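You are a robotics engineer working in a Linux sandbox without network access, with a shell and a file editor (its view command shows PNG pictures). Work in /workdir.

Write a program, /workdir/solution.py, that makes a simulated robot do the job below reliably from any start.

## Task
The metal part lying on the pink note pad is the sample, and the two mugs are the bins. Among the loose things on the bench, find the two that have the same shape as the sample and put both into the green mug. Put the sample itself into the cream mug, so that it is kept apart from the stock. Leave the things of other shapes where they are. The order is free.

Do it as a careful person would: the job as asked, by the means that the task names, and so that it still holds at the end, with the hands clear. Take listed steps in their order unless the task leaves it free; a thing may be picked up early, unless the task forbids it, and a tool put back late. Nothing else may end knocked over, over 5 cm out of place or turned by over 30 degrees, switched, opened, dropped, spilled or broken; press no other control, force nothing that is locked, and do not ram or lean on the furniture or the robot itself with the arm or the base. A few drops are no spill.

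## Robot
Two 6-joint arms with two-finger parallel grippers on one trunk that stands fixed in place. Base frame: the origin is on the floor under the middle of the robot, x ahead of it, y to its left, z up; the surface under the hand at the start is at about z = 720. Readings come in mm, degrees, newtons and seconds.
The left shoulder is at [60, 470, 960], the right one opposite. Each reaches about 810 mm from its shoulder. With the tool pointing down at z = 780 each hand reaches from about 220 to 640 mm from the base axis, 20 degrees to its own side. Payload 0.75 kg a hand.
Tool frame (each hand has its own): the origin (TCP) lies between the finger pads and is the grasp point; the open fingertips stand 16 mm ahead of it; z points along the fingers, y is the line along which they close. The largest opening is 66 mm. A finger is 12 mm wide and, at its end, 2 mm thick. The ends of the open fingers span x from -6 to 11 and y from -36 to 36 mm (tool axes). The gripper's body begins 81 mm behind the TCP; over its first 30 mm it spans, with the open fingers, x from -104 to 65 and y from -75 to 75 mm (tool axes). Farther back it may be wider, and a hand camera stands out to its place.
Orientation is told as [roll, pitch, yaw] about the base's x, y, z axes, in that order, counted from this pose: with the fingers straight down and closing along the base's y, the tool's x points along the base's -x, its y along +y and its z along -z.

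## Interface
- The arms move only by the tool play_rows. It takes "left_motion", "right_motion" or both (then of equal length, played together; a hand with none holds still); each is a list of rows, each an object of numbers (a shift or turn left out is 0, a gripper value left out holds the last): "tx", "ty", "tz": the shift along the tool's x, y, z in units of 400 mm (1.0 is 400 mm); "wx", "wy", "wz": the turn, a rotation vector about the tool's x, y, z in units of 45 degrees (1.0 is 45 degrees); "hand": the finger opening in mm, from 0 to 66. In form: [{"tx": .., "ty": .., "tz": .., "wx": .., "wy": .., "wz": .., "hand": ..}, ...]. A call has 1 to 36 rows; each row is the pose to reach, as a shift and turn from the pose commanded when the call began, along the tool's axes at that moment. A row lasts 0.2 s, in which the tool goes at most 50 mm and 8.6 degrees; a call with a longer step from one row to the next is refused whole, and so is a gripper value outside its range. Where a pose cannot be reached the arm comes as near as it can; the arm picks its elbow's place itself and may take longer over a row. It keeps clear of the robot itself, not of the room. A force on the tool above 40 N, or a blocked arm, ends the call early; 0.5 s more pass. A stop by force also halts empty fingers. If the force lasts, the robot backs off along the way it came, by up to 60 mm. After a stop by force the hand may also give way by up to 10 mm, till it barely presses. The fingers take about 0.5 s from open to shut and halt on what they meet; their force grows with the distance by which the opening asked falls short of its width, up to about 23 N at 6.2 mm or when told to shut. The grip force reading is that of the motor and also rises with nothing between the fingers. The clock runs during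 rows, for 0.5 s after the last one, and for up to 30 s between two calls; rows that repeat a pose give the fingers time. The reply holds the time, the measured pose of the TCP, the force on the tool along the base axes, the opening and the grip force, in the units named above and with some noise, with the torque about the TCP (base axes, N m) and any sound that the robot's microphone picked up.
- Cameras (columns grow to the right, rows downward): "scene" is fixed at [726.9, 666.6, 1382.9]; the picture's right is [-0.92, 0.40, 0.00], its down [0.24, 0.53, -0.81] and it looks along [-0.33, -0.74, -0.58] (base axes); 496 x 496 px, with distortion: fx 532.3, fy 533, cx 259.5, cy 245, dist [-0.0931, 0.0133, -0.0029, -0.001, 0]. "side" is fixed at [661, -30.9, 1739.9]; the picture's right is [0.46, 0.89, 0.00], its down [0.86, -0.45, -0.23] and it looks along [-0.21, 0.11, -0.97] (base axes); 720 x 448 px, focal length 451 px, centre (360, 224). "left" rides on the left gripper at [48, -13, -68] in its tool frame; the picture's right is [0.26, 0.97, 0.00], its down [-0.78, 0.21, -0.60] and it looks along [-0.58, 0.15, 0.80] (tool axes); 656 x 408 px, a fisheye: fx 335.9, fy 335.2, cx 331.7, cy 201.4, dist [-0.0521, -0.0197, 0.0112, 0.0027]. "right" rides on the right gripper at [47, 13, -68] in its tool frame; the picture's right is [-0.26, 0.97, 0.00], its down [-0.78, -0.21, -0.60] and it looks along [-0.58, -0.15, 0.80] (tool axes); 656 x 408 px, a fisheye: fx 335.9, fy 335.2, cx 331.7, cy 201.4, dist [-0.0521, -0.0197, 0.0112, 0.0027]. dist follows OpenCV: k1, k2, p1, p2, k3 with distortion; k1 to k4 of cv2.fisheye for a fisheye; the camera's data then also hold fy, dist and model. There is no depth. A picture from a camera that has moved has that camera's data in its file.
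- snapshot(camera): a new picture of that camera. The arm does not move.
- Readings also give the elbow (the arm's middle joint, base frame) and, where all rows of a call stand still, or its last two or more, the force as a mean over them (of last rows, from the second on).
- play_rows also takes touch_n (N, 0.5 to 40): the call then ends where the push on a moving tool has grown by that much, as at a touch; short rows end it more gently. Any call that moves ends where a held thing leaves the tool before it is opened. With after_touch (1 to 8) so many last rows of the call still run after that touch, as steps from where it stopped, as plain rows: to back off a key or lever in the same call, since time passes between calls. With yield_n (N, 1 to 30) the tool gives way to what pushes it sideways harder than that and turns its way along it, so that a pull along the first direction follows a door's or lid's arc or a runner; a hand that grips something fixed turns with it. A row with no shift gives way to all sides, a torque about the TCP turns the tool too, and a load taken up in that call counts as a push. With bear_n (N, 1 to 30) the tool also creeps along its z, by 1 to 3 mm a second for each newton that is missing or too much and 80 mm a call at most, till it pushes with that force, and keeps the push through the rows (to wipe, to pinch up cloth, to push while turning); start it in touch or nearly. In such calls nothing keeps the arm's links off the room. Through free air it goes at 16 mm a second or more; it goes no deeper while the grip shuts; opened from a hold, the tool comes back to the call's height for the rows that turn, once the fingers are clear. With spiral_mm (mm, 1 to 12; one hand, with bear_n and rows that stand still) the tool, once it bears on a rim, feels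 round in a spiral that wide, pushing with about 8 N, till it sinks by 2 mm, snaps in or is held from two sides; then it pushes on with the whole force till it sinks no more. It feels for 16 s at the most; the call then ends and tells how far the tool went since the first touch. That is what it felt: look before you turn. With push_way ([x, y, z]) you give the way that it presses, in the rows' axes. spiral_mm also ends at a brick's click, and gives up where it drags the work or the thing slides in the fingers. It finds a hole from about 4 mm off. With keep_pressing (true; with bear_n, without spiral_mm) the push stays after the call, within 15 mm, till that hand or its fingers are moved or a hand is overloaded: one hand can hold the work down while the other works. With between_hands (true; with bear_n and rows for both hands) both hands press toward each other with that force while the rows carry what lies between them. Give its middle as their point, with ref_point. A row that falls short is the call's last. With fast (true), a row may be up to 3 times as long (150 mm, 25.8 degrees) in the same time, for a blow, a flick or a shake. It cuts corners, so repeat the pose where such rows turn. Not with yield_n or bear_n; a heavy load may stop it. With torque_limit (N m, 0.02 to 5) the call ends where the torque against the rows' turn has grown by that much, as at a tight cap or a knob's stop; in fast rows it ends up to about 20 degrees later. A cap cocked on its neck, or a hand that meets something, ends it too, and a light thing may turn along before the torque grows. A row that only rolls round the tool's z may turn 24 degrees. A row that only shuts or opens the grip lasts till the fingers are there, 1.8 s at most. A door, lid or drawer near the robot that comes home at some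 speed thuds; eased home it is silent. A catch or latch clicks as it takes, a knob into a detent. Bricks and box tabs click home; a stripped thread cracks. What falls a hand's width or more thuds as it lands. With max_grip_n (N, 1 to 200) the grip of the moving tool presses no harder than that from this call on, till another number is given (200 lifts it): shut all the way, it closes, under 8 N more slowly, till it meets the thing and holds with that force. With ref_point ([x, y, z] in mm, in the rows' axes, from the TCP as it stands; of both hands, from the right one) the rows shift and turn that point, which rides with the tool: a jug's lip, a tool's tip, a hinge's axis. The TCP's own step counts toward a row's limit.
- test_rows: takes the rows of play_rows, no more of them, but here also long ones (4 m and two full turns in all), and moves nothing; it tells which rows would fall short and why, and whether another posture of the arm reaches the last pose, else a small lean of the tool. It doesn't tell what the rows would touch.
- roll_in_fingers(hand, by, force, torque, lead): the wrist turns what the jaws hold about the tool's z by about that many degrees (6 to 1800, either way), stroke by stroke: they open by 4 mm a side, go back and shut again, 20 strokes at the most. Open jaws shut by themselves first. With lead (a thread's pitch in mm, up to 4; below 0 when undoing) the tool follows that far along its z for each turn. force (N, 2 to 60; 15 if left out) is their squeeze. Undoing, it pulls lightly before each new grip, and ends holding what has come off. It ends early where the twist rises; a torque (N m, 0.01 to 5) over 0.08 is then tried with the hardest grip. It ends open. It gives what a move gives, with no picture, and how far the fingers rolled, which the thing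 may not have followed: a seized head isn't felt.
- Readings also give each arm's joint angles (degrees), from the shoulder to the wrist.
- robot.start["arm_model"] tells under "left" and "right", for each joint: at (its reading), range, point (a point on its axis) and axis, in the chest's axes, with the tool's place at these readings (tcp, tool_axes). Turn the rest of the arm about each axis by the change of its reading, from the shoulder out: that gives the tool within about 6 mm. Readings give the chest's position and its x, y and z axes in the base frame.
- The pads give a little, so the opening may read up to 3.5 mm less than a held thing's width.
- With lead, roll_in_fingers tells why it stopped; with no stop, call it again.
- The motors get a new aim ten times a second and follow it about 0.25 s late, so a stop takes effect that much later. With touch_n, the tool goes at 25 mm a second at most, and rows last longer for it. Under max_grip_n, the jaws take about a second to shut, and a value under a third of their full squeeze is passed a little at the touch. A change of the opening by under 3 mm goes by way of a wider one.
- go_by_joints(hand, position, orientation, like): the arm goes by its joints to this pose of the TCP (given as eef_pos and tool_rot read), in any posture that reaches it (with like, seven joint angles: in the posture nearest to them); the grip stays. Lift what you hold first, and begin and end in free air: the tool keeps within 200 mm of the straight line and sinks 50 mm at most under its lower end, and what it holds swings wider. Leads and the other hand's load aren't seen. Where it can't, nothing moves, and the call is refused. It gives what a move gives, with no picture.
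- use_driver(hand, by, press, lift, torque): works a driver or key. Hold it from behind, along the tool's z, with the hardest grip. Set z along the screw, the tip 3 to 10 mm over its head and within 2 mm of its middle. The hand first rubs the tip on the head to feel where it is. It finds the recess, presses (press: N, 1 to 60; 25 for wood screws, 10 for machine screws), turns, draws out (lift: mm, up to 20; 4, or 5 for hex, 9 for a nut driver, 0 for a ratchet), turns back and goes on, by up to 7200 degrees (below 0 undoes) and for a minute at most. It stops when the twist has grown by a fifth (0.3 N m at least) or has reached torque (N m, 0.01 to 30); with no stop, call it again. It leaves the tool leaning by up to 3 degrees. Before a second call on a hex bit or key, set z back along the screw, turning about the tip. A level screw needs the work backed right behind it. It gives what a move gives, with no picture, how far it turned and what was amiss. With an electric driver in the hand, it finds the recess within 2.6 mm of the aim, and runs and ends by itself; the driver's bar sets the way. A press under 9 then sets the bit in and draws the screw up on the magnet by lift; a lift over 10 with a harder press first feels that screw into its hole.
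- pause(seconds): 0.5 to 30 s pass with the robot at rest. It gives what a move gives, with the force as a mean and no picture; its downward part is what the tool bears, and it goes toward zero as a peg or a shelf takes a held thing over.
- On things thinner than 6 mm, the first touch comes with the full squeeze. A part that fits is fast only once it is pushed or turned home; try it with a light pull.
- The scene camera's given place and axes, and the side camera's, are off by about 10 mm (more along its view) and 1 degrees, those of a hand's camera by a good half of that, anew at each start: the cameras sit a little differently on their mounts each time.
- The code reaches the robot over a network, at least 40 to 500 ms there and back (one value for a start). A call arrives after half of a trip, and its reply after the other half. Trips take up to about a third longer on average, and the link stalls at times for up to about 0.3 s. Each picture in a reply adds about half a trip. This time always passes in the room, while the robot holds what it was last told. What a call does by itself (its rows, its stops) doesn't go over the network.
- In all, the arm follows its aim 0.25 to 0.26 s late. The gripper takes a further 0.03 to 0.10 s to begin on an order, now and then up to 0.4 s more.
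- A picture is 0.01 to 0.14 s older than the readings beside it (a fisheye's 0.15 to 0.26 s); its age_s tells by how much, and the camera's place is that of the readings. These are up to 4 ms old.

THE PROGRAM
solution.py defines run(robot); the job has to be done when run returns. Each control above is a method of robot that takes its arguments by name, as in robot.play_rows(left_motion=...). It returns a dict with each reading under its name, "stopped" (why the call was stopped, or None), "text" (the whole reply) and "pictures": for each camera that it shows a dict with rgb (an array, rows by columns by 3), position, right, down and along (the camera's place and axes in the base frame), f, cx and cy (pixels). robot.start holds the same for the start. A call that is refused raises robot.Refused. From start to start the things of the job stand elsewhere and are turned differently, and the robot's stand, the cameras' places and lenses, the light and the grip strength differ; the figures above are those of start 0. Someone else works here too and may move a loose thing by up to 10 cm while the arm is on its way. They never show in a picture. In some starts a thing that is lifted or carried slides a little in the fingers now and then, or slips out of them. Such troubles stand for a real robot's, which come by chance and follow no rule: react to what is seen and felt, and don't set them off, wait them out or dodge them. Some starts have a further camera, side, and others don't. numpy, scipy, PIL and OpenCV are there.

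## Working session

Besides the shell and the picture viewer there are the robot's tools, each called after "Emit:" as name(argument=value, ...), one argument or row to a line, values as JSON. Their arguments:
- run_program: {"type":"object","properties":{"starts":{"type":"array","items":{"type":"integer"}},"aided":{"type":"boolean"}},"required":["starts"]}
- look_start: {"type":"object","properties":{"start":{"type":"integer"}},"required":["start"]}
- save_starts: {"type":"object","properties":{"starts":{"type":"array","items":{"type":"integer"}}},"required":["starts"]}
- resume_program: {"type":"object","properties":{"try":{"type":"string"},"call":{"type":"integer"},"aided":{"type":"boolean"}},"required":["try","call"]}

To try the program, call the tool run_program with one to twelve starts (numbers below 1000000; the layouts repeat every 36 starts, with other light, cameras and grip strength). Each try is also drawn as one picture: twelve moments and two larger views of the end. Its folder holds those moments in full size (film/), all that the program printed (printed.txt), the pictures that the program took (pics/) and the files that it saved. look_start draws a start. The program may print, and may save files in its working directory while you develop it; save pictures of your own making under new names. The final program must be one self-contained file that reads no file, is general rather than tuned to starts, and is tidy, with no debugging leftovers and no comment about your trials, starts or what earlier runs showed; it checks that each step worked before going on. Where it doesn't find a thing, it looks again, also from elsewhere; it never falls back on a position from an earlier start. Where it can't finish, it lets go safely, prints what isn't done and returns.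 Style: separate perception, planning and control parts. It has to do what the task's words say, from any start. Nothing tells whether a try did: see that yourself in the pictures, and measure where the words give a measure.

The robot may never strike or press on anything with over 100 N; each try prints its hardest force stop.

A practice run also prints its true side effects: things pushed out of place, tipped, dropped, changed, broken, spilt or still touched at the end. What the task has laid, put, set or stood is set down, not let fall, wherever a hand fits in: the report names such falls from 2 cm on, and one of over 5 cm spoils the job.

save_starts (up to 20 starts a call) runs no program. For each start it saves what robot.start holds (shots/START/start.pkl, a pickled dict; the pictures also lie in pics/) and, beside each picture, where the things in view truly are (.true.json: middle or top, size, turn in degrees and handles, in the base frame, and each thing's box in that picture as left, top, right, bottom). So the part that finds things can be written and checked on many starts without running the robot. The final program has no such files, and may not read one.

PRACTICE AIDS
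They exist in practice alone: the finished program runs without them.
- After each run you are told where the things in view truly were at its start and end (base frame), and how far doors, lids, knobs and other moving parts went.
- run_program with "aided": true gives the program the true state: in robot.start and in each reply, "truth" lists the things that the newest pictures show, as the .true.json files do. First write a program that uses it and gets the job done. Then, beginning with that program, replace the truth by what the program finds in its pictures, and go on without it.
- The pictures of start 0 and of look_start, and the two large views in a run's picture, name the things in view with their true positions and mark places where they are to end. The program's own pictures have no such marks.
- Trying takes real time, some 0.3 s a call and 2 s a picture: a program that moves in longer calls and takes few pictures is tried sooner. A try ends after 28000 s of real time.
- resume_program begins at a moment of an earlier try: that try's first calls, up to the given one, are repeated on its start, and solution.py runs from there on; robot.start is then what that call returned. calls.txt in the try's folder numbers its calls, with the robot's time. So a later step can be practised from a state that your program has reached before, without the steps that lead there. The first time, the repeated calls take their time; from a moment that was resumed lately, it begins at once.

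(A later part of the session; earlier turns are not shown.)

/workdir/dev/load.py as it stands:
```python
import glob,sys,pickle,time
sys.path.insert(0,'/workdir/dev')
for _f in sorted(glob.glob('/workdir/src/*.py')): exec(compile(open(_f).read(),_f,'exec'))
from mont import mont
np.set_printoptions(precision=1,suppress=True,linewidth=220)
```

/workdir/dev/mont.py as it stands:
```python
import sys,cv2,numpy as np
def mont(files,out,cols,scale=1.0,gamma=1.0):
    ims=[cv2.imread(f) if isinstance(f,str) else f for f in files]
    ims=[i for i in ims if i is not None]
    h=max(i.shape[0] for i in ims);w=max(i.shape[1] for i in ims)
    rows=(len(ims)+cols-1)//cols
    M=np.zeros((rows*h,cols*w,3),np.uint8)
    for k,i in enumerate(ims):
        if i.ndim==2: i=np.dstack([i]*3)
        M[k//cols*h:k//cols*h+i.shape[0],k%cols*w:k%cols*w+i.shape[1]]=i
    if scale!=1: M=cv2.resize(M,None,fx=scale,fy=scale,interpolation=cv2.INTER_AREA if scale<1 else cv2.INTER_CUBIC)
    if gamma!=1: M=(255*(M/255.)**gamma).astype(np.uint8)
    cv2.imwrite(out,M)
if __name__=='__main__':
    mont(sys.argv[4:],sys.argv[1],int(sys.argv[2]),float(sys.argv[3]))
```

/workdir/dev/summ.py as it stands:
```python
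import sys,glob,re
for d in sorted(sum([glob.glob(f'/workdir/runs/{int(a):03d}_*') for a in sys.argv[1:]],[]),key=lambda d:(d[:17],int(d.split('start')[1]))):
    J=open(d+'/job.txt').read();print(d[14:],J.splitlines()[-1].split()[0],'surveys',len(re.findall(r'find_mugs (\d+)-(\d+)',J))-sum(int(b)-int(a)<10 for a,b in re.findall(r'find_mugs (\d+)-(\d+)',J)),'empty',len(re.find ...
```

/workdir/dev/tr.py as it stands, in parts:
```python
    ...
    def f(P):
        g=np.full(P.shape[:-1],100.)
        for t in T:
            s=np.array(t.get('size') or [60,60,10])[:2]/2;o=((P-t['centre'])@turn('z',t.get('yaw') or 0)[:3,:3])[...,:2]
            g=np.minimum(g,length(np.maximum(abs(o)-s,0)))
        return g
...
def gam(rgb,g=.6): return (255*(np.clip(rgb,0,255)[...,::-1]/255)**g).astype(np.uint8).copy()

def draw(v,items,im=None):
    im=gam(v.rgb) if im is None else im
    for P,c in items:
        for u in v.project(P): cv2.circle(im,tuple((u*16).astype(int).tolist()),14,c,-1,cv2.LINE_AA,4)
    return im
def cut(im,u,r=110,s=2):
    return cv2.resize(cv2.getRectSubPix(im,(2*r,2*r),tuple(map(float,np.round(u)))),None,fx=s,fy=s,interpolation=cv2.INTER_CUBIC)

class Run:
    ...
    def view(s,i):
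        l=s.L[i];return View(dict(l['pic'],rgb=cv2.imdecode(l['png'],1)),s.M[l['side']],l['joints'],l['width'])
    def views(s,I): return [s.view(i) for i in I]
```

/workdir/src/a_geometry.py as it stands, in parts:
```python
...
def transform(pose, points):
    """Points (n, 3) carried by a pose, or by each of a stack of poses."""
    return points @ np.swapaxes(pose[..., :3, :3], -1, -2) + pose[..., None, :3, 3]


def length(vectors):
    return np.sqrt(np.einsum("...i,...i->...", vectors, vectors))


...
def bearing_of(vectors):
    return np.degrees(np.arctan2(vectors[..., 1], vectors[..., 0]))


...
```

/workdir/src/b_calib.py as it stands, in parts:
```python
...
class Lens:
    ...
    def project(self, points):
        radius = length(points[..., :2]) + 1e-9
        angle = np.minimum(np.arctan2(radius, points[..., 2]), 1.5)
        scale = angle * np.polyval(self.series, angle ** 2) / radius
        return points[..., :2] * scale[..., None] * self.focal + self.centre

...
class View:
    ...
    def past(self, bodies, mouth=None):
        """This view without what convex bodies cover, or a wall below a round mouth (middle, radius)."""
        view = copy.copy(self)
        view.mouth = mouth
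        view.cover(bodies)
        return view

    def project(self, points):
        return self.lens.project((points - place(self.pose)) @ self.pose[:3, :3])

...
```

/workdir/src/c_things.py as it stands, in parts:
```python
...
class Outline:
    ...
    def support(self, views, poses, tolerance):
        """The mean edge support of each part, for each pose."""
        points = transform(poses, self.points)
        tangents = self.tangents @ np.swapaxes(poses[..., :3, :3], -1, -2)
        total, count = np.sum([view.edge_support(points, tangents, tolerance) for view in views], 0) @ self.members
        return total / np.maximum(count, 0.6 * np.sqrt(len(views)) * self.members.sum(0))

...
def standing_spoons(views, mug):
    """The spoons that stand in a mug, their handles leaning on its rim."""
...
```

Emit:
run_program(
  starts=[3,5,7,8,18,19,24,27],
  aided=true,
)

```text
start 3: the program ran to its end; ended at 413 s after 234 calls; force stops 0; side effects: none; picture: runs/014_start3/film.png
truly, at the start (base frame, mm): teaspoon middle [319.0, 167.0, 727.0], turned -20.0 degrees; mug middle [507.0, 95.0, 767.0], turned 68.0 degrees; teaspoon middle [315.0, -87.0, 727.0], turned 168.0 degrees; teaspoon middle [395.0, -220.0, 736.0], turned -90.0 degrees; mug middle [511.0, -98.0, 767.0], turned 35.0 degrees; pencil middle [260.0, 100.0, 724.0], turned -5.0 degrees; room key middle [315.0, 20.0, 721.0], turned -90.0 degrees; marker pen middle [300.0, 290.0, 729.0], turned -10.0 degrees; usb stick middle [245.0, -170.0, 724.0], turned -90.0 degrees; coiled ivory cable small plug middle [618.0, 104.0, 732.0], turned -163.0 degrees; front left coiled white cable wide plug middle [606.0, 189.0, 735.0], turned 36.0 degrees; coiled ivory cable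 middle [637.0, 126.0, 727.0]; front left coiled white cable middle [626.0, 188.0, 727.0]; sticky notes middle [395.0, -220.0, 725.0], turned -90.0 degrees; front left coiled white cable small plug middle [630.0, 211.0, 734.0], turned 56.0 degrees; coiled ivory cable wide plug middle [658.0, 121.0, 735.0], turned -150.0 degrees
truly, at the end (base frame, mm): teaspoon middle [502.0, 56.0, 791.0], turned 122.0 degrees; mug middle [507.0, 95.0, 767.0], turned 68.0 degrees; teaspoon middle [510.0, 98.0, 789.0], turned -160.0 degrees; teaspoon middle [492.0, -91.0, 788.0], turned -71.0 degrees; mug middle [511.0, -98.0, 767.0], turned 35.0 degrees; marker pen middle [300.0, 290.0, 729.0], turned -10.0 degrees; sticky notes middle [401.0, -219.0, 725.0], turned -91.0 degrees
truly, parts that move: right lamp switch turns from -7 (shut) to 7 (open) degrees: 7 at the start, 7 to 7 on the way, 7 at the end; left lamp switch turns from -7 (shut) to 7 (open) degrees: -7 at the start, -7 to -7 on the way, -7 at the end
182 the right fingers stand 0.0 mm apart, which is no spoon's handle.

start 5: the program ran to its end; ended at 550 s after 308 calls; force stops 0; side effects: none; picture: runs/014_start5/film.png
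truly, at the start (base frame, mm): teaspoon middle [459.0, 212.0, 727.0], turned -6.0 degrees; mug middle [485.0, 106.0, 767.0], turned 89.0 degrees; teaspoon middle [357.0, -36.0, 727.0], turned 179.0 degrees; teaspoon middle [445.0, -220.0, 736.0], turned -90.0 degrees; mug middle [608.0, -192.0, 767.0], turned -79.0 degrees; usb stick middle [295.0, -170.0, 724.0], turned -90.0 degrees; sticky notes middle [445.0, -220.0, 725.0], turned -90.0 degrees; room key middle [365.0, 20.0, 721.0], turned -90.0 degrees; pencil middle [310.0, 100.0, 724.0], turned -5.0 degrees; marker pen middle [350.0, 290.0, 729.0], turned -10.0 degrees; right bench drawer middle [394.0, -249.0, 593.0], slid to 0.0 (shut 0.0, open 360.0)
truly, at the end (base frame, mm): teaspoon middle [489.0, 65.0, 790.0], turned 140.0 degrees; mug middle [485.0, 106.0, 767.0], turned 89.0 degrees; teaspoon middle [503.0, 96.0, 790.0], turned -164.0 degrees; teaspoon middle [605.0, -154.0, 790.0], turned -90.0 degrees; mug middle [608.0, -192.0, 767.0], turned -79.0 degrees; marker pen middle [350.0, 290.0, 729.0], turned -10.0 degrees; sticky notes middle [451.0, -219.0, 725.0], turned -92.0 degrees
truly, parts that move: right bench drawer slides from 0 (shut) to 360 (open) mm: 0 at the start, 0 to 0 on the way, 0 at the end; left bench drawer slides from 0 (shut) to 360 (open) mm: 0 at the start, 0 to 0 on the way, 0 at the end; right lamp switch turns from -7 (shut) to 7 (open) degrees: 7 at the start, 7 to 7 on the way, 7 at the end; left lamp switch turns from -7 (shut) to 7 (open) degrees: -7 at the start, -7 to -7 on the way, -7 at the end; fan speed dial turns from 0 (shut) to 240 (open) degrees: 0 at the start, 0 to 0 on the way, 0 at the end

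start 7: the program ran to its end; ended at 310 s after 215 calls; force stops 0; side effects: none; picture: runs/014_start7/film.png
truly, at the start (base frame, mm): teaspoon middle [241.0, 230.0, 727.0], turned 166.0 degrees; mug middle [482.0, 105.0, 767.0], turned -155.0 degrees; teaspoon middle [348.0, -29.0, 727.0], turned -159.0 degrees; teaspoon middle [395.0, -170.0, 736.0], turned -90.0 degrees; mug middle [578.0, -31.0, 767.0], turned 21.0 degrees; sticky notes middle [395.0, -170.0, 725.0], turned -90.0 degrees; usb stick middle [245.0, -120.0, 724.0], turned -90.0 degrees; pencil middle [260.0, 150.0, 724.0], turned -5.0 degrees; room key middle [315.0, 70.0, 721.0], turned -90.0 degrees; marker pen middle [300.0, 340.0, 729.0], turned -10.0 degrees; front left coiled white cable wide plug middle [606.0, 239.0, 735.0], turned 36.0 degrees; coiled ivory cable small plug middle [618.0, 154.0, 732.0], turned -163.0 degrees; coiled ivory cable middle [637.0, 176.0, 727.0]; front left coiled white cable middle [626.0, 238.0, 727.0]; front left coiled white cable small plug middle [630.0, 261.0, 734.0], turned 56.0 degrees
truly, at the end (base frame, mm): teaspoon middle [513.0, 129.0, 791.0], turned -130.0 degrees; mug middle [482.0, 105.0, 767.0], turned -155.0 degrees; teaspoon middle [515.0, 118.0, 788.0], turned -146.0 degrees; teaspoon middle [568.0, -16.0, 791.0], turned -109.0 degrees; mug middle [578.0, -31.0, 767.0], turned 21.0 degrees; marker pen middle [300.0, 340.0, 729.0], turned -10.0 degrees; right white pillow middle [630.0, -606.0, 794.0]
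truly, parts that move: left lamp switch turns from -7 (shut) to 7 (open) degrees: -7 at the start, -7 to -7 on the way, -7 at the end; right lamp switch turns from -7 (shut) to 7 (open) degrees: 7 at the start, 7 to 7 on the way, 7 at the end
114 the first matching spoon is no longer under the hand.

start 8: the program ran to its end; ended at 284 s after 204 calls; force stops 0; side effects: none; picture: runs/014_start8/film.png
truly, at the start (base frame, mm): teaspoon middle [338.0, 248.0, 727.0], turned -146.0 degrees; mug middle [463.0, 233.0, 767.0], turned -89.0 degrees; teaspoon middle [319.0, -38.0, 727.0], turned -164.0 degrees; teaspoon middle [395.0, -170.0, 736.0], turned -90.0 degrees; mug middle [566.0, -96.0, 767.0], turned -3.0 degrees; usb stick middle [245.0, -120.0, 724.0], turned -90.0 degrees; sticky notes middle [395.0, -170.0, 725.0], turned -90.0 degrees; pencil middle [260.0, 150.0, 724.0], turned -5.0 degrees; room key middle [315.0, 70.0, 721.0], turned -90.0 degrees; marker pen middle [300.0, 340.0, 729.0], turned -10.0 degrees; coiled ivory cable small plug middle [618.0, 154.0, 732.0], turned -163.0 degrees; front left coiled white cable wide plug middle [606.0, 239.0, 735.0], turned 36.0 degrees; coiled ivory cable middle [637.0, 176.0, 727.0]; front left coiled white cable middle [626.0, 238.0, 727.0]; front left coiled white cable small plug middle [630.0, 261.0, 734.0], turned 56.0 degrees; coiled ivory cable wide plug middle [658.0, 171.0, 735.0], turned -150.0 degrees
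truly, at the end (base frame, mm): teaspoon middle [472.0, 267.0, 789.0], turned -118.0 degrees; mug middle [463.0, 233.0, 767.0], turned -89.0 degrees; teaspoon middle [467.0, 256.0, 786.0], turned -124.0 degrees; teaspoon middle [556.0, -73.0, 792.0], turned -122.0 degrees; mug middle [566.0, -96.0, 767.0], turned -3.0 degrees; marker pen middle [300.0, 340.0, 729.0], turned -10.0 degrees
truly, parts that move: right lamp switch turns from -7 (shut) to 7 (open) degrees: 7 at the start, 7 to 7 on the way, 7 at the end; left lamp switch turns from -7 (shut) to 7 (open) degrees: -7 at the start, -7 to -7 on the way, -7 at the end

start 18: the program ran to its end; ended at 371 s after 276 calls; force stops 0; side effects: none; picture: runs/014_start18/film.png
truly, at the start (base frame, mm): teaspoon middle [235.0, 186.0, 727.0], turned 47.0 degrees; mug middle [453.0, 224.0, 767.0], turned -71.0 degrees; teaspoon middle [232.0, -46.0, 727.0], turned -52.0 degrees; teaspoon middle [395.0, -220.0, 736.0], turned -90.0 degrees; mug middle [502.0, -80.0, 767.0], turned 71.0 degrees; pencil middle [260.0, 100.0, 724.0], turned -5.0 degrees; room key middle [315.0, 20.0, 721.0], turned -90.0 degrees; marker pen middle [300.0, 290.0, 729.0], turned -10.0 degrees; usb stick middle [245.0, -170.0, 724.0], turned -90.0 degrees; sticky notes middle [395.0, -220.0, 725.0], turned -90.0 degrees; front left coiled white cable wide plug middle [606.0, 189.0, 735.0], turned 36.0 degrees; coiled ivory cable small plug middle [618.0, 104.0, 732.0], turned -163.0 degrees; front left coiled white cable middle [626.0, 188.0, 727.0]; front left coiled white cable small plug middle [630.0, 211.0, 734.0], turned 56.0 degrees; coiled ivory cable middle [637.0, 126.0, 727.0]; coiled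 ivory cable wide plug middle [658.0, 121.0, 735.0], turned -150.0 degrees
truly, at the end (base frame, mm): teaspoon middle [456.0, 156.0, 792.0], turned 85.0 degrees; mug middle [463.0, 162.0, 767.0], turned -75.0 degrees; teaspoon middle [479.0, 191.0, 792.0], turned -173.0 degrees; teaspoon middle [489.0, -80.0, 789.0], turned -67.0 degrees; mug middle [502.0, -80.0, 767.0], turned 71.0 degrees; marker pen middle [300.0, 290.0, 729.0], turned -10.0 degrees; sticky notes middle [402.0, -220.0, 725.0], turned -91.0 degrees
truly, parts that move: left lamp switch turns from -7 (shut) to 7 (open) degrees: -7 at the start, -7 to -7 on the way, -7 at the end; right lamp switch turns from -7 (shut) to 7 (open) degrees: 7 at the start, 7 to 7 on the way, 7 at the end

start 19: the program ran to its end; ended at 519 s after 386 calls; force stops 0; side effects: none; picture: runs/014_start19/film.png
truly, at the start (base frame, mm): teaspoon middle [226.0, 240.0, 727.0], turned 10.0 degrees; mug middle [475.0, 244.0, 767.0], turned -125.0 degrees; teaspoon middle [367.0, -8.0, 727.0], turned 81.0 degrees; teaspoon middle [395.0, -170.0, 736.0], turned -90.0 degrees; mug middle [535.0, -25.0, 767.0], turned 66.0 degrees; sticky notes middle [395.0, -170.0, 725.0], turned -90.0 degrees; usb stick middle [245.0, -120.0, 724.0], turned -90.0 degrees; room key middle [315.0, 70.0, 721.0], turned -90.0 degrees; marker pen middle [300.0, 340.0, 729.0], turned -10.0 degrees; pencil middle [260.0, 150.0, 724.0], turned -5.0 degrees; front left coiled white cable wide plug middle [606.0, 239.0, 735.0], turned 36.0 degrees; front left coiled white cable small plug middle [630.0, 261.0, 734.0], turned 56.0 degrees; coiled ivory cable small plug middle [618.0, 154.0, 732.0],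 turned -163.0 degrees; front left coiled white cable middle [626.0, 238.0, 727.0]
truly, at the end (base frame, mm): teaspoon middle [498.0, 247.0, 789.0], turned 120.0 degrees; mug middle [475.0, 244.0, 767.0], turned -125.0 degrees; teaspoon middle [473.0, 240.0, 791.0], turned 60.0 degrees; teaspoon middle [525.0, -19.0, 791.0], turned -88.0 degrees; mug middle [535.0, -25.0, 767.0], turned 66.0 degrees; marker pen middle [300.0, 340.0, 729.0], turned -10.0 degrees; right white pillow middle [630.0, -606.0, 794.0]
truly, parts that move: left lamp switch turns from -7 (shut) to 7 (open) degrees: -7 at the start, -7 to -7 on the way, -7 at the end; right lamp switch turns from -7 (shut) to 7 (open) degrees: 7 at the start, 7 to 7 on the way, 7 at the end
75 the right arm stopped: stopped in row 6 (right hand): the held thing left the tool
95 the right arm stopped: stopped in row 6 (right hand): the held thing left the tool
162 the right arm stopped: stopped in row 6 (right hand): the held thing left the tool
182 the right fingers stand 0.0 mm apart, which is no spoon's handle.
281 the left arm stopped: stopped in row 3 (left hand): the held thing left the tool
331 the left arm stopped: stopped in row 6 (left hand): the held thing left the tool

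start 24: the program ran to its end; ended at 378 s after 215 calls; force stops 0; side effects: none; picture: runs/014_start24/film.png
truly, at the start (base frame, mm): teaspoon middle [285.0, 189.0, 727.0], turned 8.0 degrees; mug middle [512.0, 188.0, 767.0], turned 152.0 degrees; teaspoon middle [247.0, 2.0, 727.0], turned -76.0 degrees; teaspoon middle [445.0, -220.0, 736.0], turned -90.0 degrees; mug middle [604.0, -86.0, 767.0], turned 167.0 degrees; pencil middle [310.0, 100.0, 724.0], turned -5.0 degrees; marker pen middle [350.0, 290.0, 729.0], turned -10.0 degrees; room key middle [365.0, 20.0, 721.0], turned -90.0 degrees; usb stick middle [295.0, -170.0, 724.0], turned -90.0 degrees; front left coiled white cable wide plug middle [656.0, 189.0, 735.0], turned 36.0 degrees; sticky notes middle [445.0, -220.0, 725.0], turned -90.0 degrees; coiled ivory cable small plug middle [668.0, 104.0, 732.0], turned -163.0 degrees; front left coiled white cable small plug middle [680.0, 211.0, 734.0], turned 56.0 degrees; front left coiled white cable middle [676.0, 188.0, 727.0]; coiled ivory cable middle [687.0, 126.0, 727.0]; coiled ivory cable wide plug middle [708.0, 121.0, 735.0], turned -150.0 degrees
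truly, at the end (base frame, mm): teaspoon middle [536.0, 160.0, 790.0], turned 147.0 degrees; mug middle [512.0, 188.0, 767.0], turned 152.0 degrees; teaspoon middle [550.0, 186.0, 792.0], turned -175.0 degrees; teaspoon middle [622.0, -69.0, 790.0], turned -97.0 degrees; mug middle [604.0, -86.0, 767.0], turned 168.0 degrees; marker pen middle [350.0, 290.0, 729.0], turned -10.0 degrees
truly, parts that move: left bench drawer slides from 0 (shut) to 360 (open) mm: 0 at the start, 0 to 0 on the way, 0 at the end; right bench drawer slides from 0 (shut) to 360 (open) mm: 0 at the start, 0 to 0 on the way, 0 at the end; right lamp switch turns from -7 (shut) to 7 (open) degrees: 7 at the start, 7 to 7 on the way, 7 at the end
75 the right fingers stand 0.0 mm apart, which is no spoon's handle.

start 27: the program ran to its end; ended at 355 s after 267 calls; force stops 0; side effects: pencil was pushed out of place; picture: runs/014_start27/film.png
truly, at the start (base frame, mm): teaspoon middle [315.0, 268.0, 727.0], turned 4.0 degrees; mug middle [502.0, 139.0, 767.0], turned -83.0 degrees; teaspoon middle [238.0, 47.0, 727.0], turned -55.0 degrees; teaspoon middle [395.0, -120.0, 736.0], turned -90.0 degrees; mug middle [551.0, -62.0, 767.0], turned 148.0 degrees; usb stick middle [245.0, -70.0, 724.0], turned -90.0 degrees; sticky notes middle [395.0, -120.0, 725.0], turned -90.0 degrees; pencil middle [260.0, 200.0, 724.0], turned -5.0 degrees; room key middle [315.0, 120.0, 721.0], turned -90.0 degrees; marker pen middle [300.0, 390.0, 729.0], turned -10.0 degrees; front left coiled white cable wide plug middle [606.0, 289.0, 735.0], turned 36.0 degrees; coiled ivory cable small plug middle [618.0, 204.0, 732.0], turned -163.0 degrees; front left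 coiled white cable middle [626.0, 288.0, 727.0]; front left coiled white cable small plug middle [630.0, 311.0, 734.0], turned 56.0 degrees
truly, at the end (base frame, mm): teaspoon middle [486.0, 146.0, 789.0], turned 55.0 degrees; mug middle [502.0, 139.0, 767.0], turned -83.0 degrees; teaspoon middle [497.0, 135.0, 791.0], turned 102.0 degrees; teaspoon middle [571.0, -53.0, 790.0], turned -108.0 degrees; mug middle [551.0, -62.0, 767.0], turned 148.0 degrees; marker pen middle [300.0, 390.0, 729.0], turned -10.0 degrees; right white pillow middle [630.0, -556.0, 794.0]
truly, parts that move: right lamp switch turns from -7 (shut) to 7 (open) degrees: 7 at the start, 7 to 7 on the way, 7 at the end
118 the first matching spoon is no longer under the hand.
187 the left arm stopped: stopped (left hand): the held thing left the tool
217 the left fingers stand 0.0 mm apart, which is no spoon's handle.
```

```bash
cd /workdir; python3 dev/summ.py 14; awk '$1>=104' runs/014_start27/job.txt | cut -c1-170 | grep -v mug_has; sed -n '181,190p' runs/014_start27/spy.txt | sed "s/('m'[^)]*)//g" | cut -c1-300
```

```text
014_start3 234 surveys 1 empty 0 mugmoved 0 stand [0, 1, 1, 2] done 3
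014_start5 308 surveys 2 empty 1 mugmoved 0 stand [0, 2, 0, 0, 0, 1, 2] done 3
014_start7 215 surveys 1 empty 0 mugmoved 0 stand [1, 1, 3] done 3
014_start8 204 surveys 1 empty 0 mugmoved 0 stand [1, 0, 1, 0] done 3
014_start18 276 surveys 1 empty 0 mugmoved 1 stand [1, 2, 2] done 3
014_start19 385 surveys 1 empty 0 mugmoved 0 stand [1, 1, 2] done 3
014_start24 215 surveys 1 empty 0 mugmoved 0 stand [1, 1, 2] done 3
014_start27 267 surveys 1 empty 0 mugmoved 0 stand [1, 1, 2] done 3
105 find_mugs 24-26 [('cream', array([564., -81., 815.]), 147)]
105 find_spoons 24-26 []
105 standing_spoons 24-26 ['(568 -65 790 y-111 p-51 OVER)[61. 64. 12.  1. -1.]']
105 plan the first matching spoon 10.7 r d47 z1.1 t-25 r-6  via 360 40 -100
111 find_spoons 27-28 ['(239 44 729 y-56 p0)0.66']
118 spoon_below 29-29 ('None', array([-1.,  0.,  3., -1.,  0.]))
118 PRINT Setback: the first matching spoon is no longer under the hand.
119 release [0.0, -0.2, 5.1]
121 plan the first matching spoon 11.6 l d47 z1.1 t-20 r-6 F via 380 80 80
128 find_spoons 30-31 ['(291 41 728 y-52 p-0)0.53']
128 plan the first matching spoon 4.2 l d47 z0.0 t10 r-0 F
133 spoon_below 32-32 ('(290 42 728 y-52 p0)', array([63., 32.,  0.,  0.,  6.]))
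137 land (array([-0.5,  0.3, -0.3]), 720.4, [-5.8, 11.4, 13.1])
141 bring_over 4.3 bend 1 tip [ 0. 10. 18.] pitch 66
147 measure_hold 33-34 (6.5, 'd48 z0.2 t10 r14 F', ('d45 z2.4 t10 r27 F', array([65., 80., 18., 67., -1.])))
148 bring_over 3.0 bend 1 tip [-1.  6. 18.] pitch 73
153 release [-17.0, 4.7, 4.8]
166 find_mugs 36-38 [('green', array([502., 149., 815.]), 276)]
166 find_spoons 36-38 ['(324 263 727 y3 p5)0.71']
166 standing_spoons 36-38 ['(501 129 791 y89 p-56 OVER)[47. 61. 45. -1.  6.]']
166 plan the second matching spoon 4.0 l d47 z0.0 t-5 r-0 
172 find_spoons 39-40 ['(320 262 727 y4 p-0)0.54']
179 spoon_below 41-41 ('(320 263 727 y4 p0)', array([54.,  0., 50.,  0.,  3.]))
183 land (array([ 0. , -0.3, -0.8]), 719.7, [-8.0, 5.1, 14.7])
187 PRINT Setback: the left arm stopped: stopped (left hand): the held thing left the tool; the commanded pose is now the measured one.
188 release [2.2, 0.2, -1.2]
190 plan the second matching spoon 3.1 l d47 z0.0 t15 r-0 
197 find_spoons 42-43 ['(283 125 729 y44 p-1)0.44']
197 plan the second matching spoon 3.9 l d47 z0.0 t5 r-0 F
197 plan the second matching spoon 3.9 l d47 z0.0 t5 r-0 F
204 find_spoons 44-45 ['(282 123 728 y43 p0)0.34']
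211 spoon_below 46-46 ('(282 124 728 y44 p0)', array([62., 48.,  0.,  0.,  8.]))
215 land (array([ 0.6, -0.1, -1.2]), 719.6, [-8.1, 15.0, 11.6])
217 PRINT Setback: the left fingers stand 0.0 mm apart, which is no spoon's handle.
218 release [-0.9, 3.4, 0.3]
220 plan the second matching spoon 6.6 l d40 z0.0 t0 r-0 F
227 find_spoons 47-48 ['(269 112 728 y47 p-1)0.35']
227 plan the second matching spoon 8.3 l d40 z0.0 t-5 r-0 F
231 spoon_below 49-49 ('(269 111 727 y47 p-1)', array([60., 39., 25.,  0.,  7.]))
235 land (array([ 0.4,  0.2, -1.1]), 719.2, [-5.7, 13.3, 8.7])
239 bring_over 4.6 bend 1 tip [ 7. 19. 18.] pitch 74
245 measure_hold 50-51 (6.5, 'd40 z-1.4 t-4 r-14 F', ('d41 z-0.8 t-6 r-19 F', array([45., 68., 42., 73.,  0.])))
246 bring_over 4.2 bend 1 tip [ 9. 18. 24.] pitch 76
251 release [-14.5, 3.6, 5.7]
265 find_mugs 53-55 [('green', array([502., 149., 816.]), 267)]
265 find_spoons 53-55 []
265 standing_spoons 53-55 ['(488 139 791 y60 p-62)[49. 80. 32.  3.  2.]', '(500 127 790 y90 p-61 OVER)[ 68.  51.  66. -18.  -4.]']
267 PRINT Done: the sample into the cream mug.
267 PRINT Done: the first matching spoon into the green mug.
267 PRINT Done: the second matching spoon into the green mug.
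181 play_rows left 242.2  [293.3, 270.5, 749.5] [-0.5, 0.2, 4.8] 22.1 ('t', 315, 268, 727, 4, 0)  ('t', 496, 135, 791, 101, 69) ('t', 571, -53, 790, -108, 65) 
182 play_rows left 244.2  [294.0, 270.6, 738.2] [-4.9, 4.3, 15.6] 22.4 ('t', 315, 268, 727, 4, 0)  ('t', 496, 135, 791, 101, 69) ('t', 571, -53, 790, -108, 65) 
183 play_rows left 244.9  [294.0, 270.6, 738.2] [-8.0, 5.1, 14.7] 22.4 ('t', 315, 268, 727, 4, 0)  ('t', 496, 135, 791, 101, 69) ('t', 571, -53, 790, -108, 65) 
184 play_rows left 246.3  [294.6, 270.9, 738.2] [-2.8, 3.9, 13.2] 6.0 ('t', 315, 268, 727, 5, 0)  ('t', 496, 135, 791, 101, 69) ('t', 571, -53, 790, -108, 65) 
185 play_rows left 248.0  [294.5, 272.6, 791.9] [-1.2, 0.0, -10.7] 6.0 ('t', 316, 270, 781, 5, 0)  ('t', 496, 135, 791, 101, 69) ('t', 571, -53, 790, -108, 65) 
186 go_by_joints left 249.6  [372.5, 180.1, 893.2] [-13.6, 4.5, 1.2] 0.0 ('t', 279, 129, 727, 45, 18)  ('t', 496, 135, 791, 101, 69) ('t', 571, -53, 790, -108, 65) 
187 go_by_joints left 250.4 stopped (left hand): the held thing left the tool; the commanded pose is now the measured one [373.5, 179.9, 893.2] [-2.7, -0.1, -1.0] 0.0 ('t', 279, 129, 727, 45, 18)  ('t', 496, 135, 791, 101, 69) ('t', 571, -53, 790, -108, 65) 
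188 play_rows left 252.1  [373.4, 179.9, 893.3] [2.2, 0.2, -1.2] 22.1 ('t', 279, 129, 727, 45, 18)  ('t', 496, 135, 791, 101, 69) ('t', 571, -53, 790, -108, 65) 
189 play_rows left 253.5  [373.6, 179.7, 945.9] [-0.1, -0.5, -9.2] 22.1 ('t', 279, 129, 727, 45, 18)  ('t', 496, 135, 791, 101, 69) ('t', 571, -53, 790, -108, 65) 
190 play_rows left 254.4  [374.0, 179.8, 946.9] [-1.6, -0.6, -8.1] 65.8 ('t', 279, 129, 727, 45, 18)  ('t', 496, 135, 791, 101, 69) ('t', 571, -53, 790, -108, 65) 
```

```bash
cd /workdir/dev; cat > moved.py <<'E'
from tr import *
for r in sys.argv[1:]:
    R=Run(r);last={}
    for i,l in enumerate(R.L):
        for t in l['truth'] or []:
            if t['name'] in('teaspoon','mug') or not t.get('centre'): continue
            o=last.setdefault(t['name'],t)
            if length(np.array(o['centre'])-t['centre'])>4 or abs(((o.get('yaw') or 0)-(t.get('yaw') or 0)+180)%360-180)>4: print(r,i,l['n'],t['name'],o['centre'],o.get('yaw'),'->',t['centre'],t.get('yaw'));last[t['name']]=t
E
python3 moved.py 14_27 14_19 14_3 10_1 10_4; python3 - <<'E'
from tr import *
R=Run('14_27');mont([gam(R.view(i).rgb) for i in (40,42,33,34)],'/tmp/a.png',2)
E
```

```text
14_27 21 81 sticky notes [395.0, -120.0, 725.0] -90.0 -> [401.0, -120.0, 725.0] -92.0
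14_27 42 193 pencil [260.0, 200.0, 724.0] -5.0 -> [261.0, 207.0, 724.0] -8.0
14_19 21 81 sticky notes [395.0, -170.0, 725.0] -90.0 -> [400.0, -170.0, 725.0] -91.0
14_19 24 101 sticky notes [400.0, -170.0, 725.0] -91.0 -> [408.0, -168.0, 725.0] -91.0
14_19 27 122 sticky notes [408.0, -168.0, 725.0] -91.0 -> [415.0, -165.0, 725.0] -91.0
14_3 21 82 sticky notes [395.0, -220.0, 725.0] -90.0 -> [401.0, -219.0, 725.0] -91.0
10_1 21 82 sticky notes [495.0, -170.0, 725.0] -90.0 -> [500.0, -170.0, 725.0] -92.0
10_4 24 98 sticky notes [545.0, -220.0, 725.0] -90.0 -> [554.0, -219.0, 725.0] -91.0
```

View /tmp/a.png

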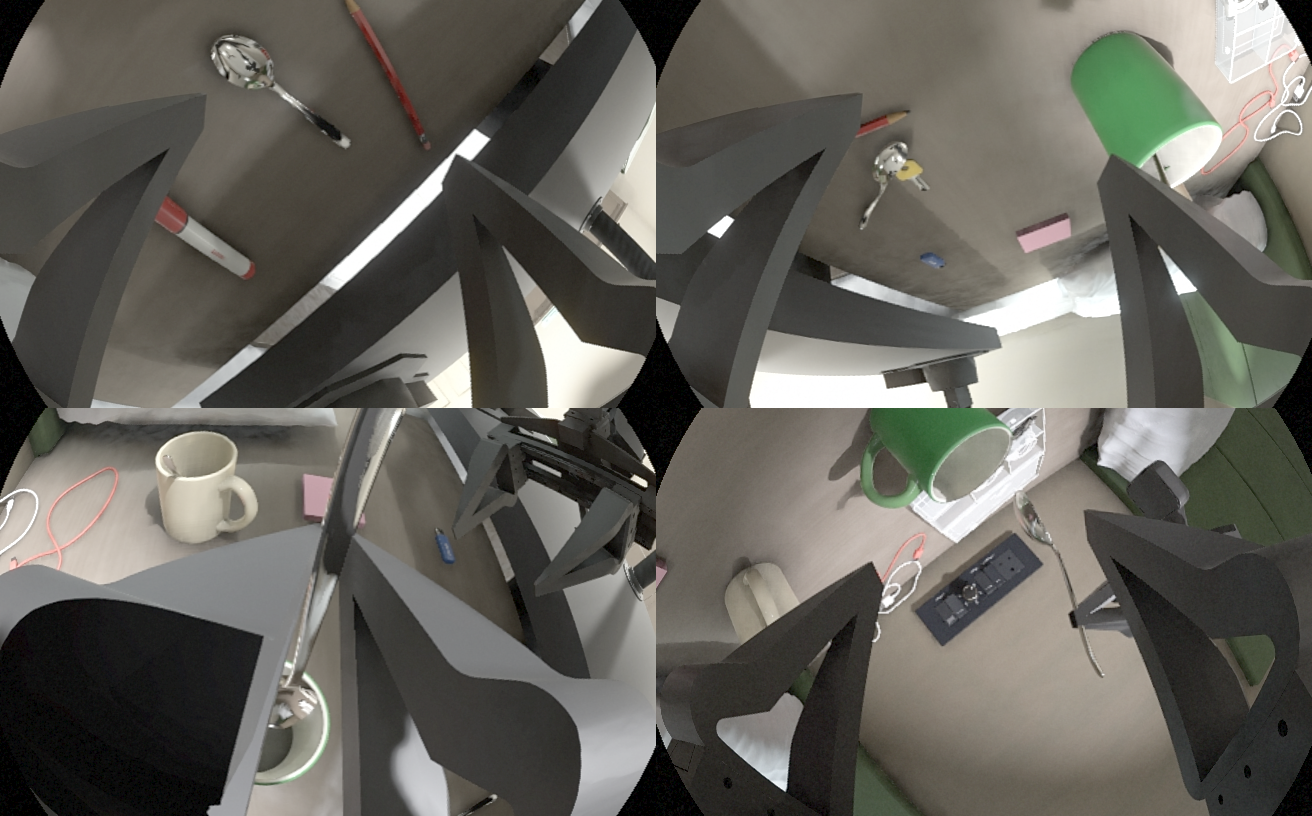

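```bash
cd /workdir/dev; python3 - <<'E'
from tr import *
R=Run('14_27');last=None
for i,l in enumerate(R.L):
    t=[{k:v for k,v in t.items() if k!='box'} for t in l['truth'] if t['name']=='pencil']
    if t and (t!=last or i>48): print(i,l['n'],t);last=t
E
ls ../runs/014_start27/film; cat ../runs/014_start27/printed.txt
```

```text
5 19 [{'name': 'pencil', 'centre': [260.0, 200.0, 724.0], 'size': [172.0, 8.0, 8.0], 'yaw': -5.0, 'tilt': 0, 'foot_top_z': [720.0, 728.0]}]
42 193 [{'name': 'pencil', 'centre': [261.0, 207.0, 724.0], 'size': [172.0, 8.0, 8.0], 'yaw': -8.0, 'tilt': 162, 'foot_top_z': [719.0, 729.0]}]
49 231 [{'name': 'pencil', 'centre': [261.0, 207.0, 724.0], 'size': [172.0, 8.0, 8.0], 'yaw': -8.0, 'tilt': 162, 'foot_top_z': [719.0, 729.0]}]
50 243 [{'name': 'pencil', 'centre': [261.0, 207.0, 724.0], 'size': [172.0, 8.0, 8.0], 'yaw': -8.0, 'tilt': 162, 'foot_top_z': [719.0, 729.0]}]
51 245 [{'name': 'pencil', 'centre': [261.0, 207.0, 724.0], 'size': [172.0, 8.0, 8.0], 'yaw': -8.0, 'tilt': 162, 'foot_top_z': [719.0, 729.0]}]
52 249 [{'name': 'pencil', 'centre': [261.0, 207.0, 724.0], 'size': [172.0, 8.0, 8.0], 'yaw': -8.0, 'tilt': 162, 'foot_top_z': [719.0, 729.0]}]
55 265 [{'name': 'pencil', 'centre': [261.0, 207.0, 724.0], 'size': [172.0, 8.0, 8.0], 'yaw': -8.0, 'tilt': 162, 'foot_top_z': [719.0, 729.0]}]
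00_0s.png
01_17s.png
02_38s.png
03_55s.png
04_96s.png
05_120s.png
06_143s.png
07_178s.png
08_211s.png
09_248s.png
10_309s.png
11_355s.png
118 the first matching spoon is no longer under the hand.
187 the left arm stopped: stopped (left hand): the held thing left the tool
217 the left fingers stand 0.0 mm apart, which is no spoon's handle.
```

View /workdir/runs/014_start27/film.png

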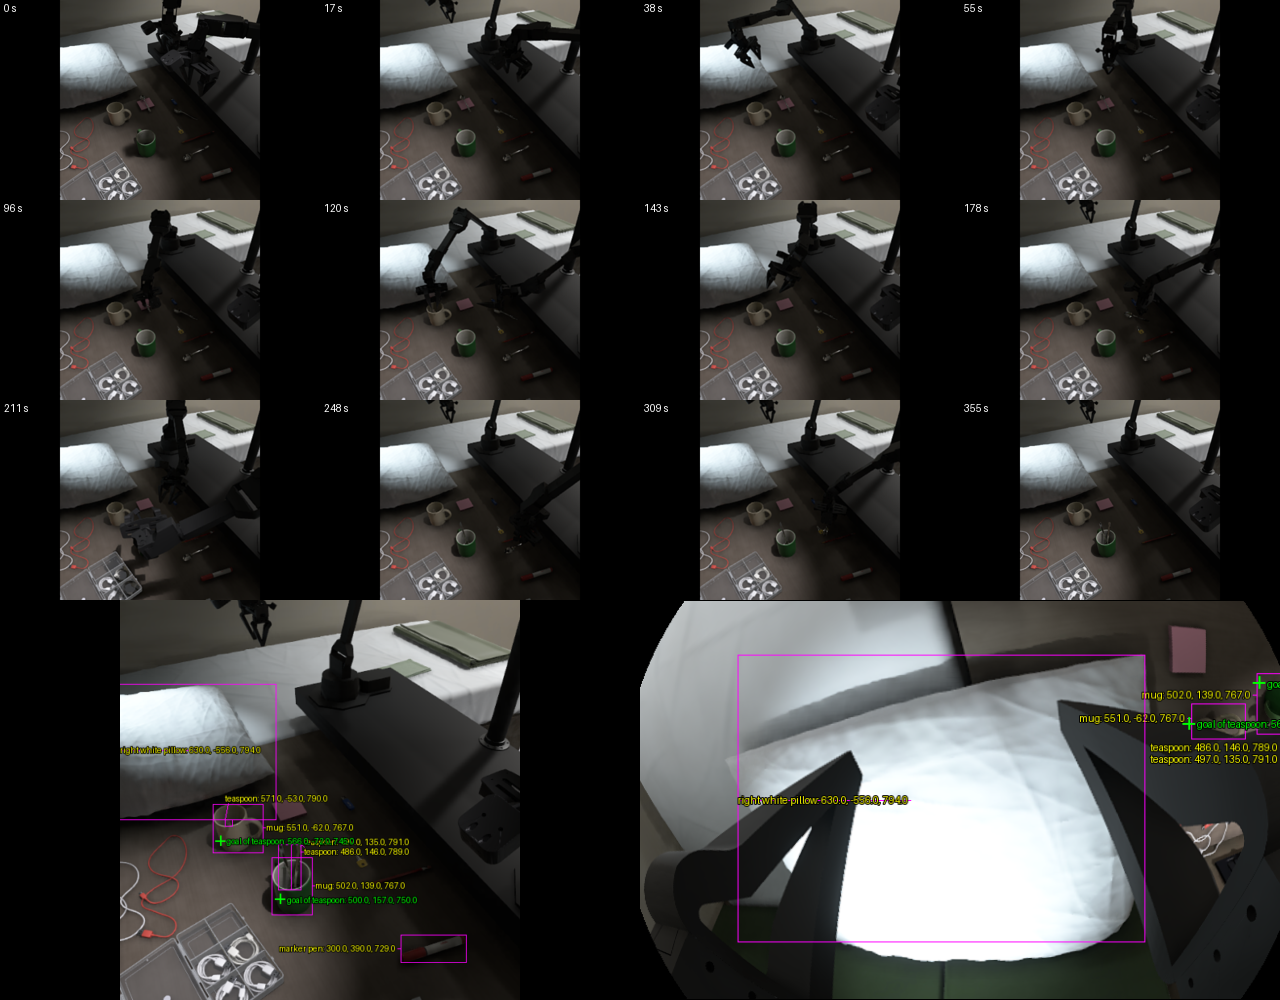

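```bash
cd /workdir/dev; cat > t_stand.py <<'E'
from tr import *
import load
load.LEAST_CLARITY=.2
ims=[]
for r in sys.argv[1:]:
    R=Run(r);n=0
    for name,I,a,res in R.calls:
        if name!='standing_spoons': continue
        n+=1
        if n>7: break
        V=R.views(I);m=a[0];T=[t for t in R.L[I[-1]]['truth'] if t['name']=='teaspoon' and t['centre'][2]>760 and length(t['centre']-m.rim)<60]
        S=standing_spoons(V,m);W=[v.past([],(m.rim,34)) for v in V];o=[]
        for p in S[:4]:
            s=np.maximum(STANDING_SPOON.support(W,p,.7),0);e=min([abs((bearing_of(p[:3,0])-t['yaw']+180)%360-180) for t in T]+[999])
            o.append('%s%.2f(%d %d %d %d %d)'%('+' if e<25 else 'F',np.sqrt(s[0]*s[1])-.4*s[4],*(100*s)))
        print(r,I[0],len(T),*o)
        if len(res)==0:
            ims+=[cut(draw(v,[(transform(p,STANDING_SPOON.points[:29]),(0,255,0)) for p in S[:1]]),v.project(m.rim+[0,0,10]),100,1) for v in V]
if ims: mont(ims[:36],'/tmp/a.png',6)
E
python3 t_stand.py 14_3 14_5 14_7 14_8 14_18 14_19 14_24 14_27 10_1 10_2 10_4
```

```text
14_3 24 1 +0.41(28 59 32 0 0)
14_3 27 1 +0.51(47 62 15 2 9)
14_3 36 1 +0.52(51 51 2 0 0) F0.34(35 32 38 15 0) F0.32(24 55 0 0 12) F0.28(15 67 24 0 11)
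14_3 48 2 +0.51(51 52 12 0 1) +0.51(45 59 24 0 3) F0.41(28 66 14 3 4) +0.37(35 58 35 5 21)
14_5 24 0
14_5 27 1 +0.71(63 80 48 0 2) F0.49(67 35 0 33 0) F0.38(40 44 40 0 12) F0.33(26 53 53 0 13)
14_5 36 1 +0.38(42 33 49 0 0)
14_5 39 1 +0.39(37 43 45 1 2)
14_5 64 1 +0.35(45 26 37 0 0)
14_5 67 1 +0.43(42 43 52 0 0)
14_5 76 2 +0.46(47 45 29 0 0) +0.43(37 48 38 3 0)
14_7 24 1 +0.69(66 72 60 0 0) F0.41(50 39 30 0 9) F0.31(28 40 22 2 8) F0.28(32 23 81 32 0)
14_7 38 1 +0.56(58 53 82 0 0) F0.36(23 56 0 0 1) F0.28(20 46 34 4 6) F0.26(16 42 20 0 0)
14_7 47 2 +0.56(69 52 71 5 10) +0.50(53 47 13 10 1) +0.45(30 65 0 4 0) F0.36(22 66 12 9 6)
14_8 24 1 +0.64(56 72 47 0 0) F0.26(14 61 25 0 7) F0.25(16 37 19 7 0)
14_8 33 1 +0.34(22 49 38 0 0)
14_8 36 1 +0.51(49 54 55 0 2) F0.28(30 24 1 2 0)
14_8 45 2 +0.39(40 54 36 0 20) +0.28(22 37 17 3 1) +0.25(24 25 19 0 0)
14_18 24 1 +0.55(50 69 11 0 9)
14_18 41 1 +0.61(56 64 72 2 0) +0.44(40 66 16 7 21) F0.32(21 46 0 0 0) F0.32(14 67 2 0 0)
14_18 53 2 +0.55(46 65 6 11 1) +0.45(31 66 47 6 2) F0.29(30 27 20 12 0) F0.29(23 41 0 12 6)
14_19 30 1 +0.61(56 65 9 0 0) F0.32(32 30 19 0 0) F0.25(19 30 10 0 0)
14_19 48 1 +0.46(41 50 20 0 0) F0.27(18 44 37 8 3) F0.24(20 38 34 13 10)
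14_19 66 2 +0.51(46 57 21 0 2) +0.49(51 47 25 0 1) F0.25(15 40 9 10 0)
14_24 27 1 +0.61(59 63 40 7 0) +0.35(31 40 0 15 1)
14_24 36 1 +0.58(62 61 79 0 10) F0.34(22 73 18 0 14) F0.32(24 53 0 8 9) F0.32(17 56 0 0 0)
14_24 45 2 +0.52(55 48 60 0 0) +0.51(56 51 44 0 7) F0.35(30 40 30 3 0) F0.28(16 49 12 0 2)
14_27 24 1 +0.63(61 64 12 1 0)
14_27 36 1 +0.51(46 60 44 0 5) F0.30(18 47 17 0 0) F0.26(36 23 3 8 8)
14_27 53 2 +0.62(48 79 31 2 1) +0.59(67 51 65 0 0) F0.38(25 61 0 7 3) F0.35(27 54 22 0 8)
10_1 29 1 +0.68(60 76 34 0 0) F0.25(17 33 2 2 0) +0.24(15 37 15 7 0) F0.22(17 28 24 0 0)
10_1 43 1 +0.49(47 54 19 17 4) F0.33(28 39 50 28 0) +0.28(18 61 5 0 13) F0.26(17 47 0 0 5)
10_1 52 2 +0.58(57 59 55 2 0) +0.57(62 51 59 1 0) F0.35(32 49 4 3 11) F0.33(22 47 0 3 0)
10_2 24 1 +0.71(63 82 44 0 3) F0.30(22 40 24 10 0) F0.30(21 49 9 24 8)
10_2 33 1 +0.43(45 58 26 16 21) +0.32(26 40 0 14 0) F0.30(21 42 29 3 0) F0.27(22 38 23 8 7)
10_2 45 2 +0.71(67 74 39 0 0) +0.41(37 43 34 0 0)
10_4 27 1 +0.69(70 69 34 0 1) F0.29(37 21 41 26 0) F0.28(19 46 0 6 4) F0.27(29 23 37 16 0)
10_4 45 1 +0.48(55 42 31 14 0) +0.27(18 42 2 0 3)
10_4 104 2 +0.54(58 52 44 0 2) +0.53(65 45 66 3 3) F0.40(26 61 0 4 0) +0.33(20 54 2 0 0)
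```

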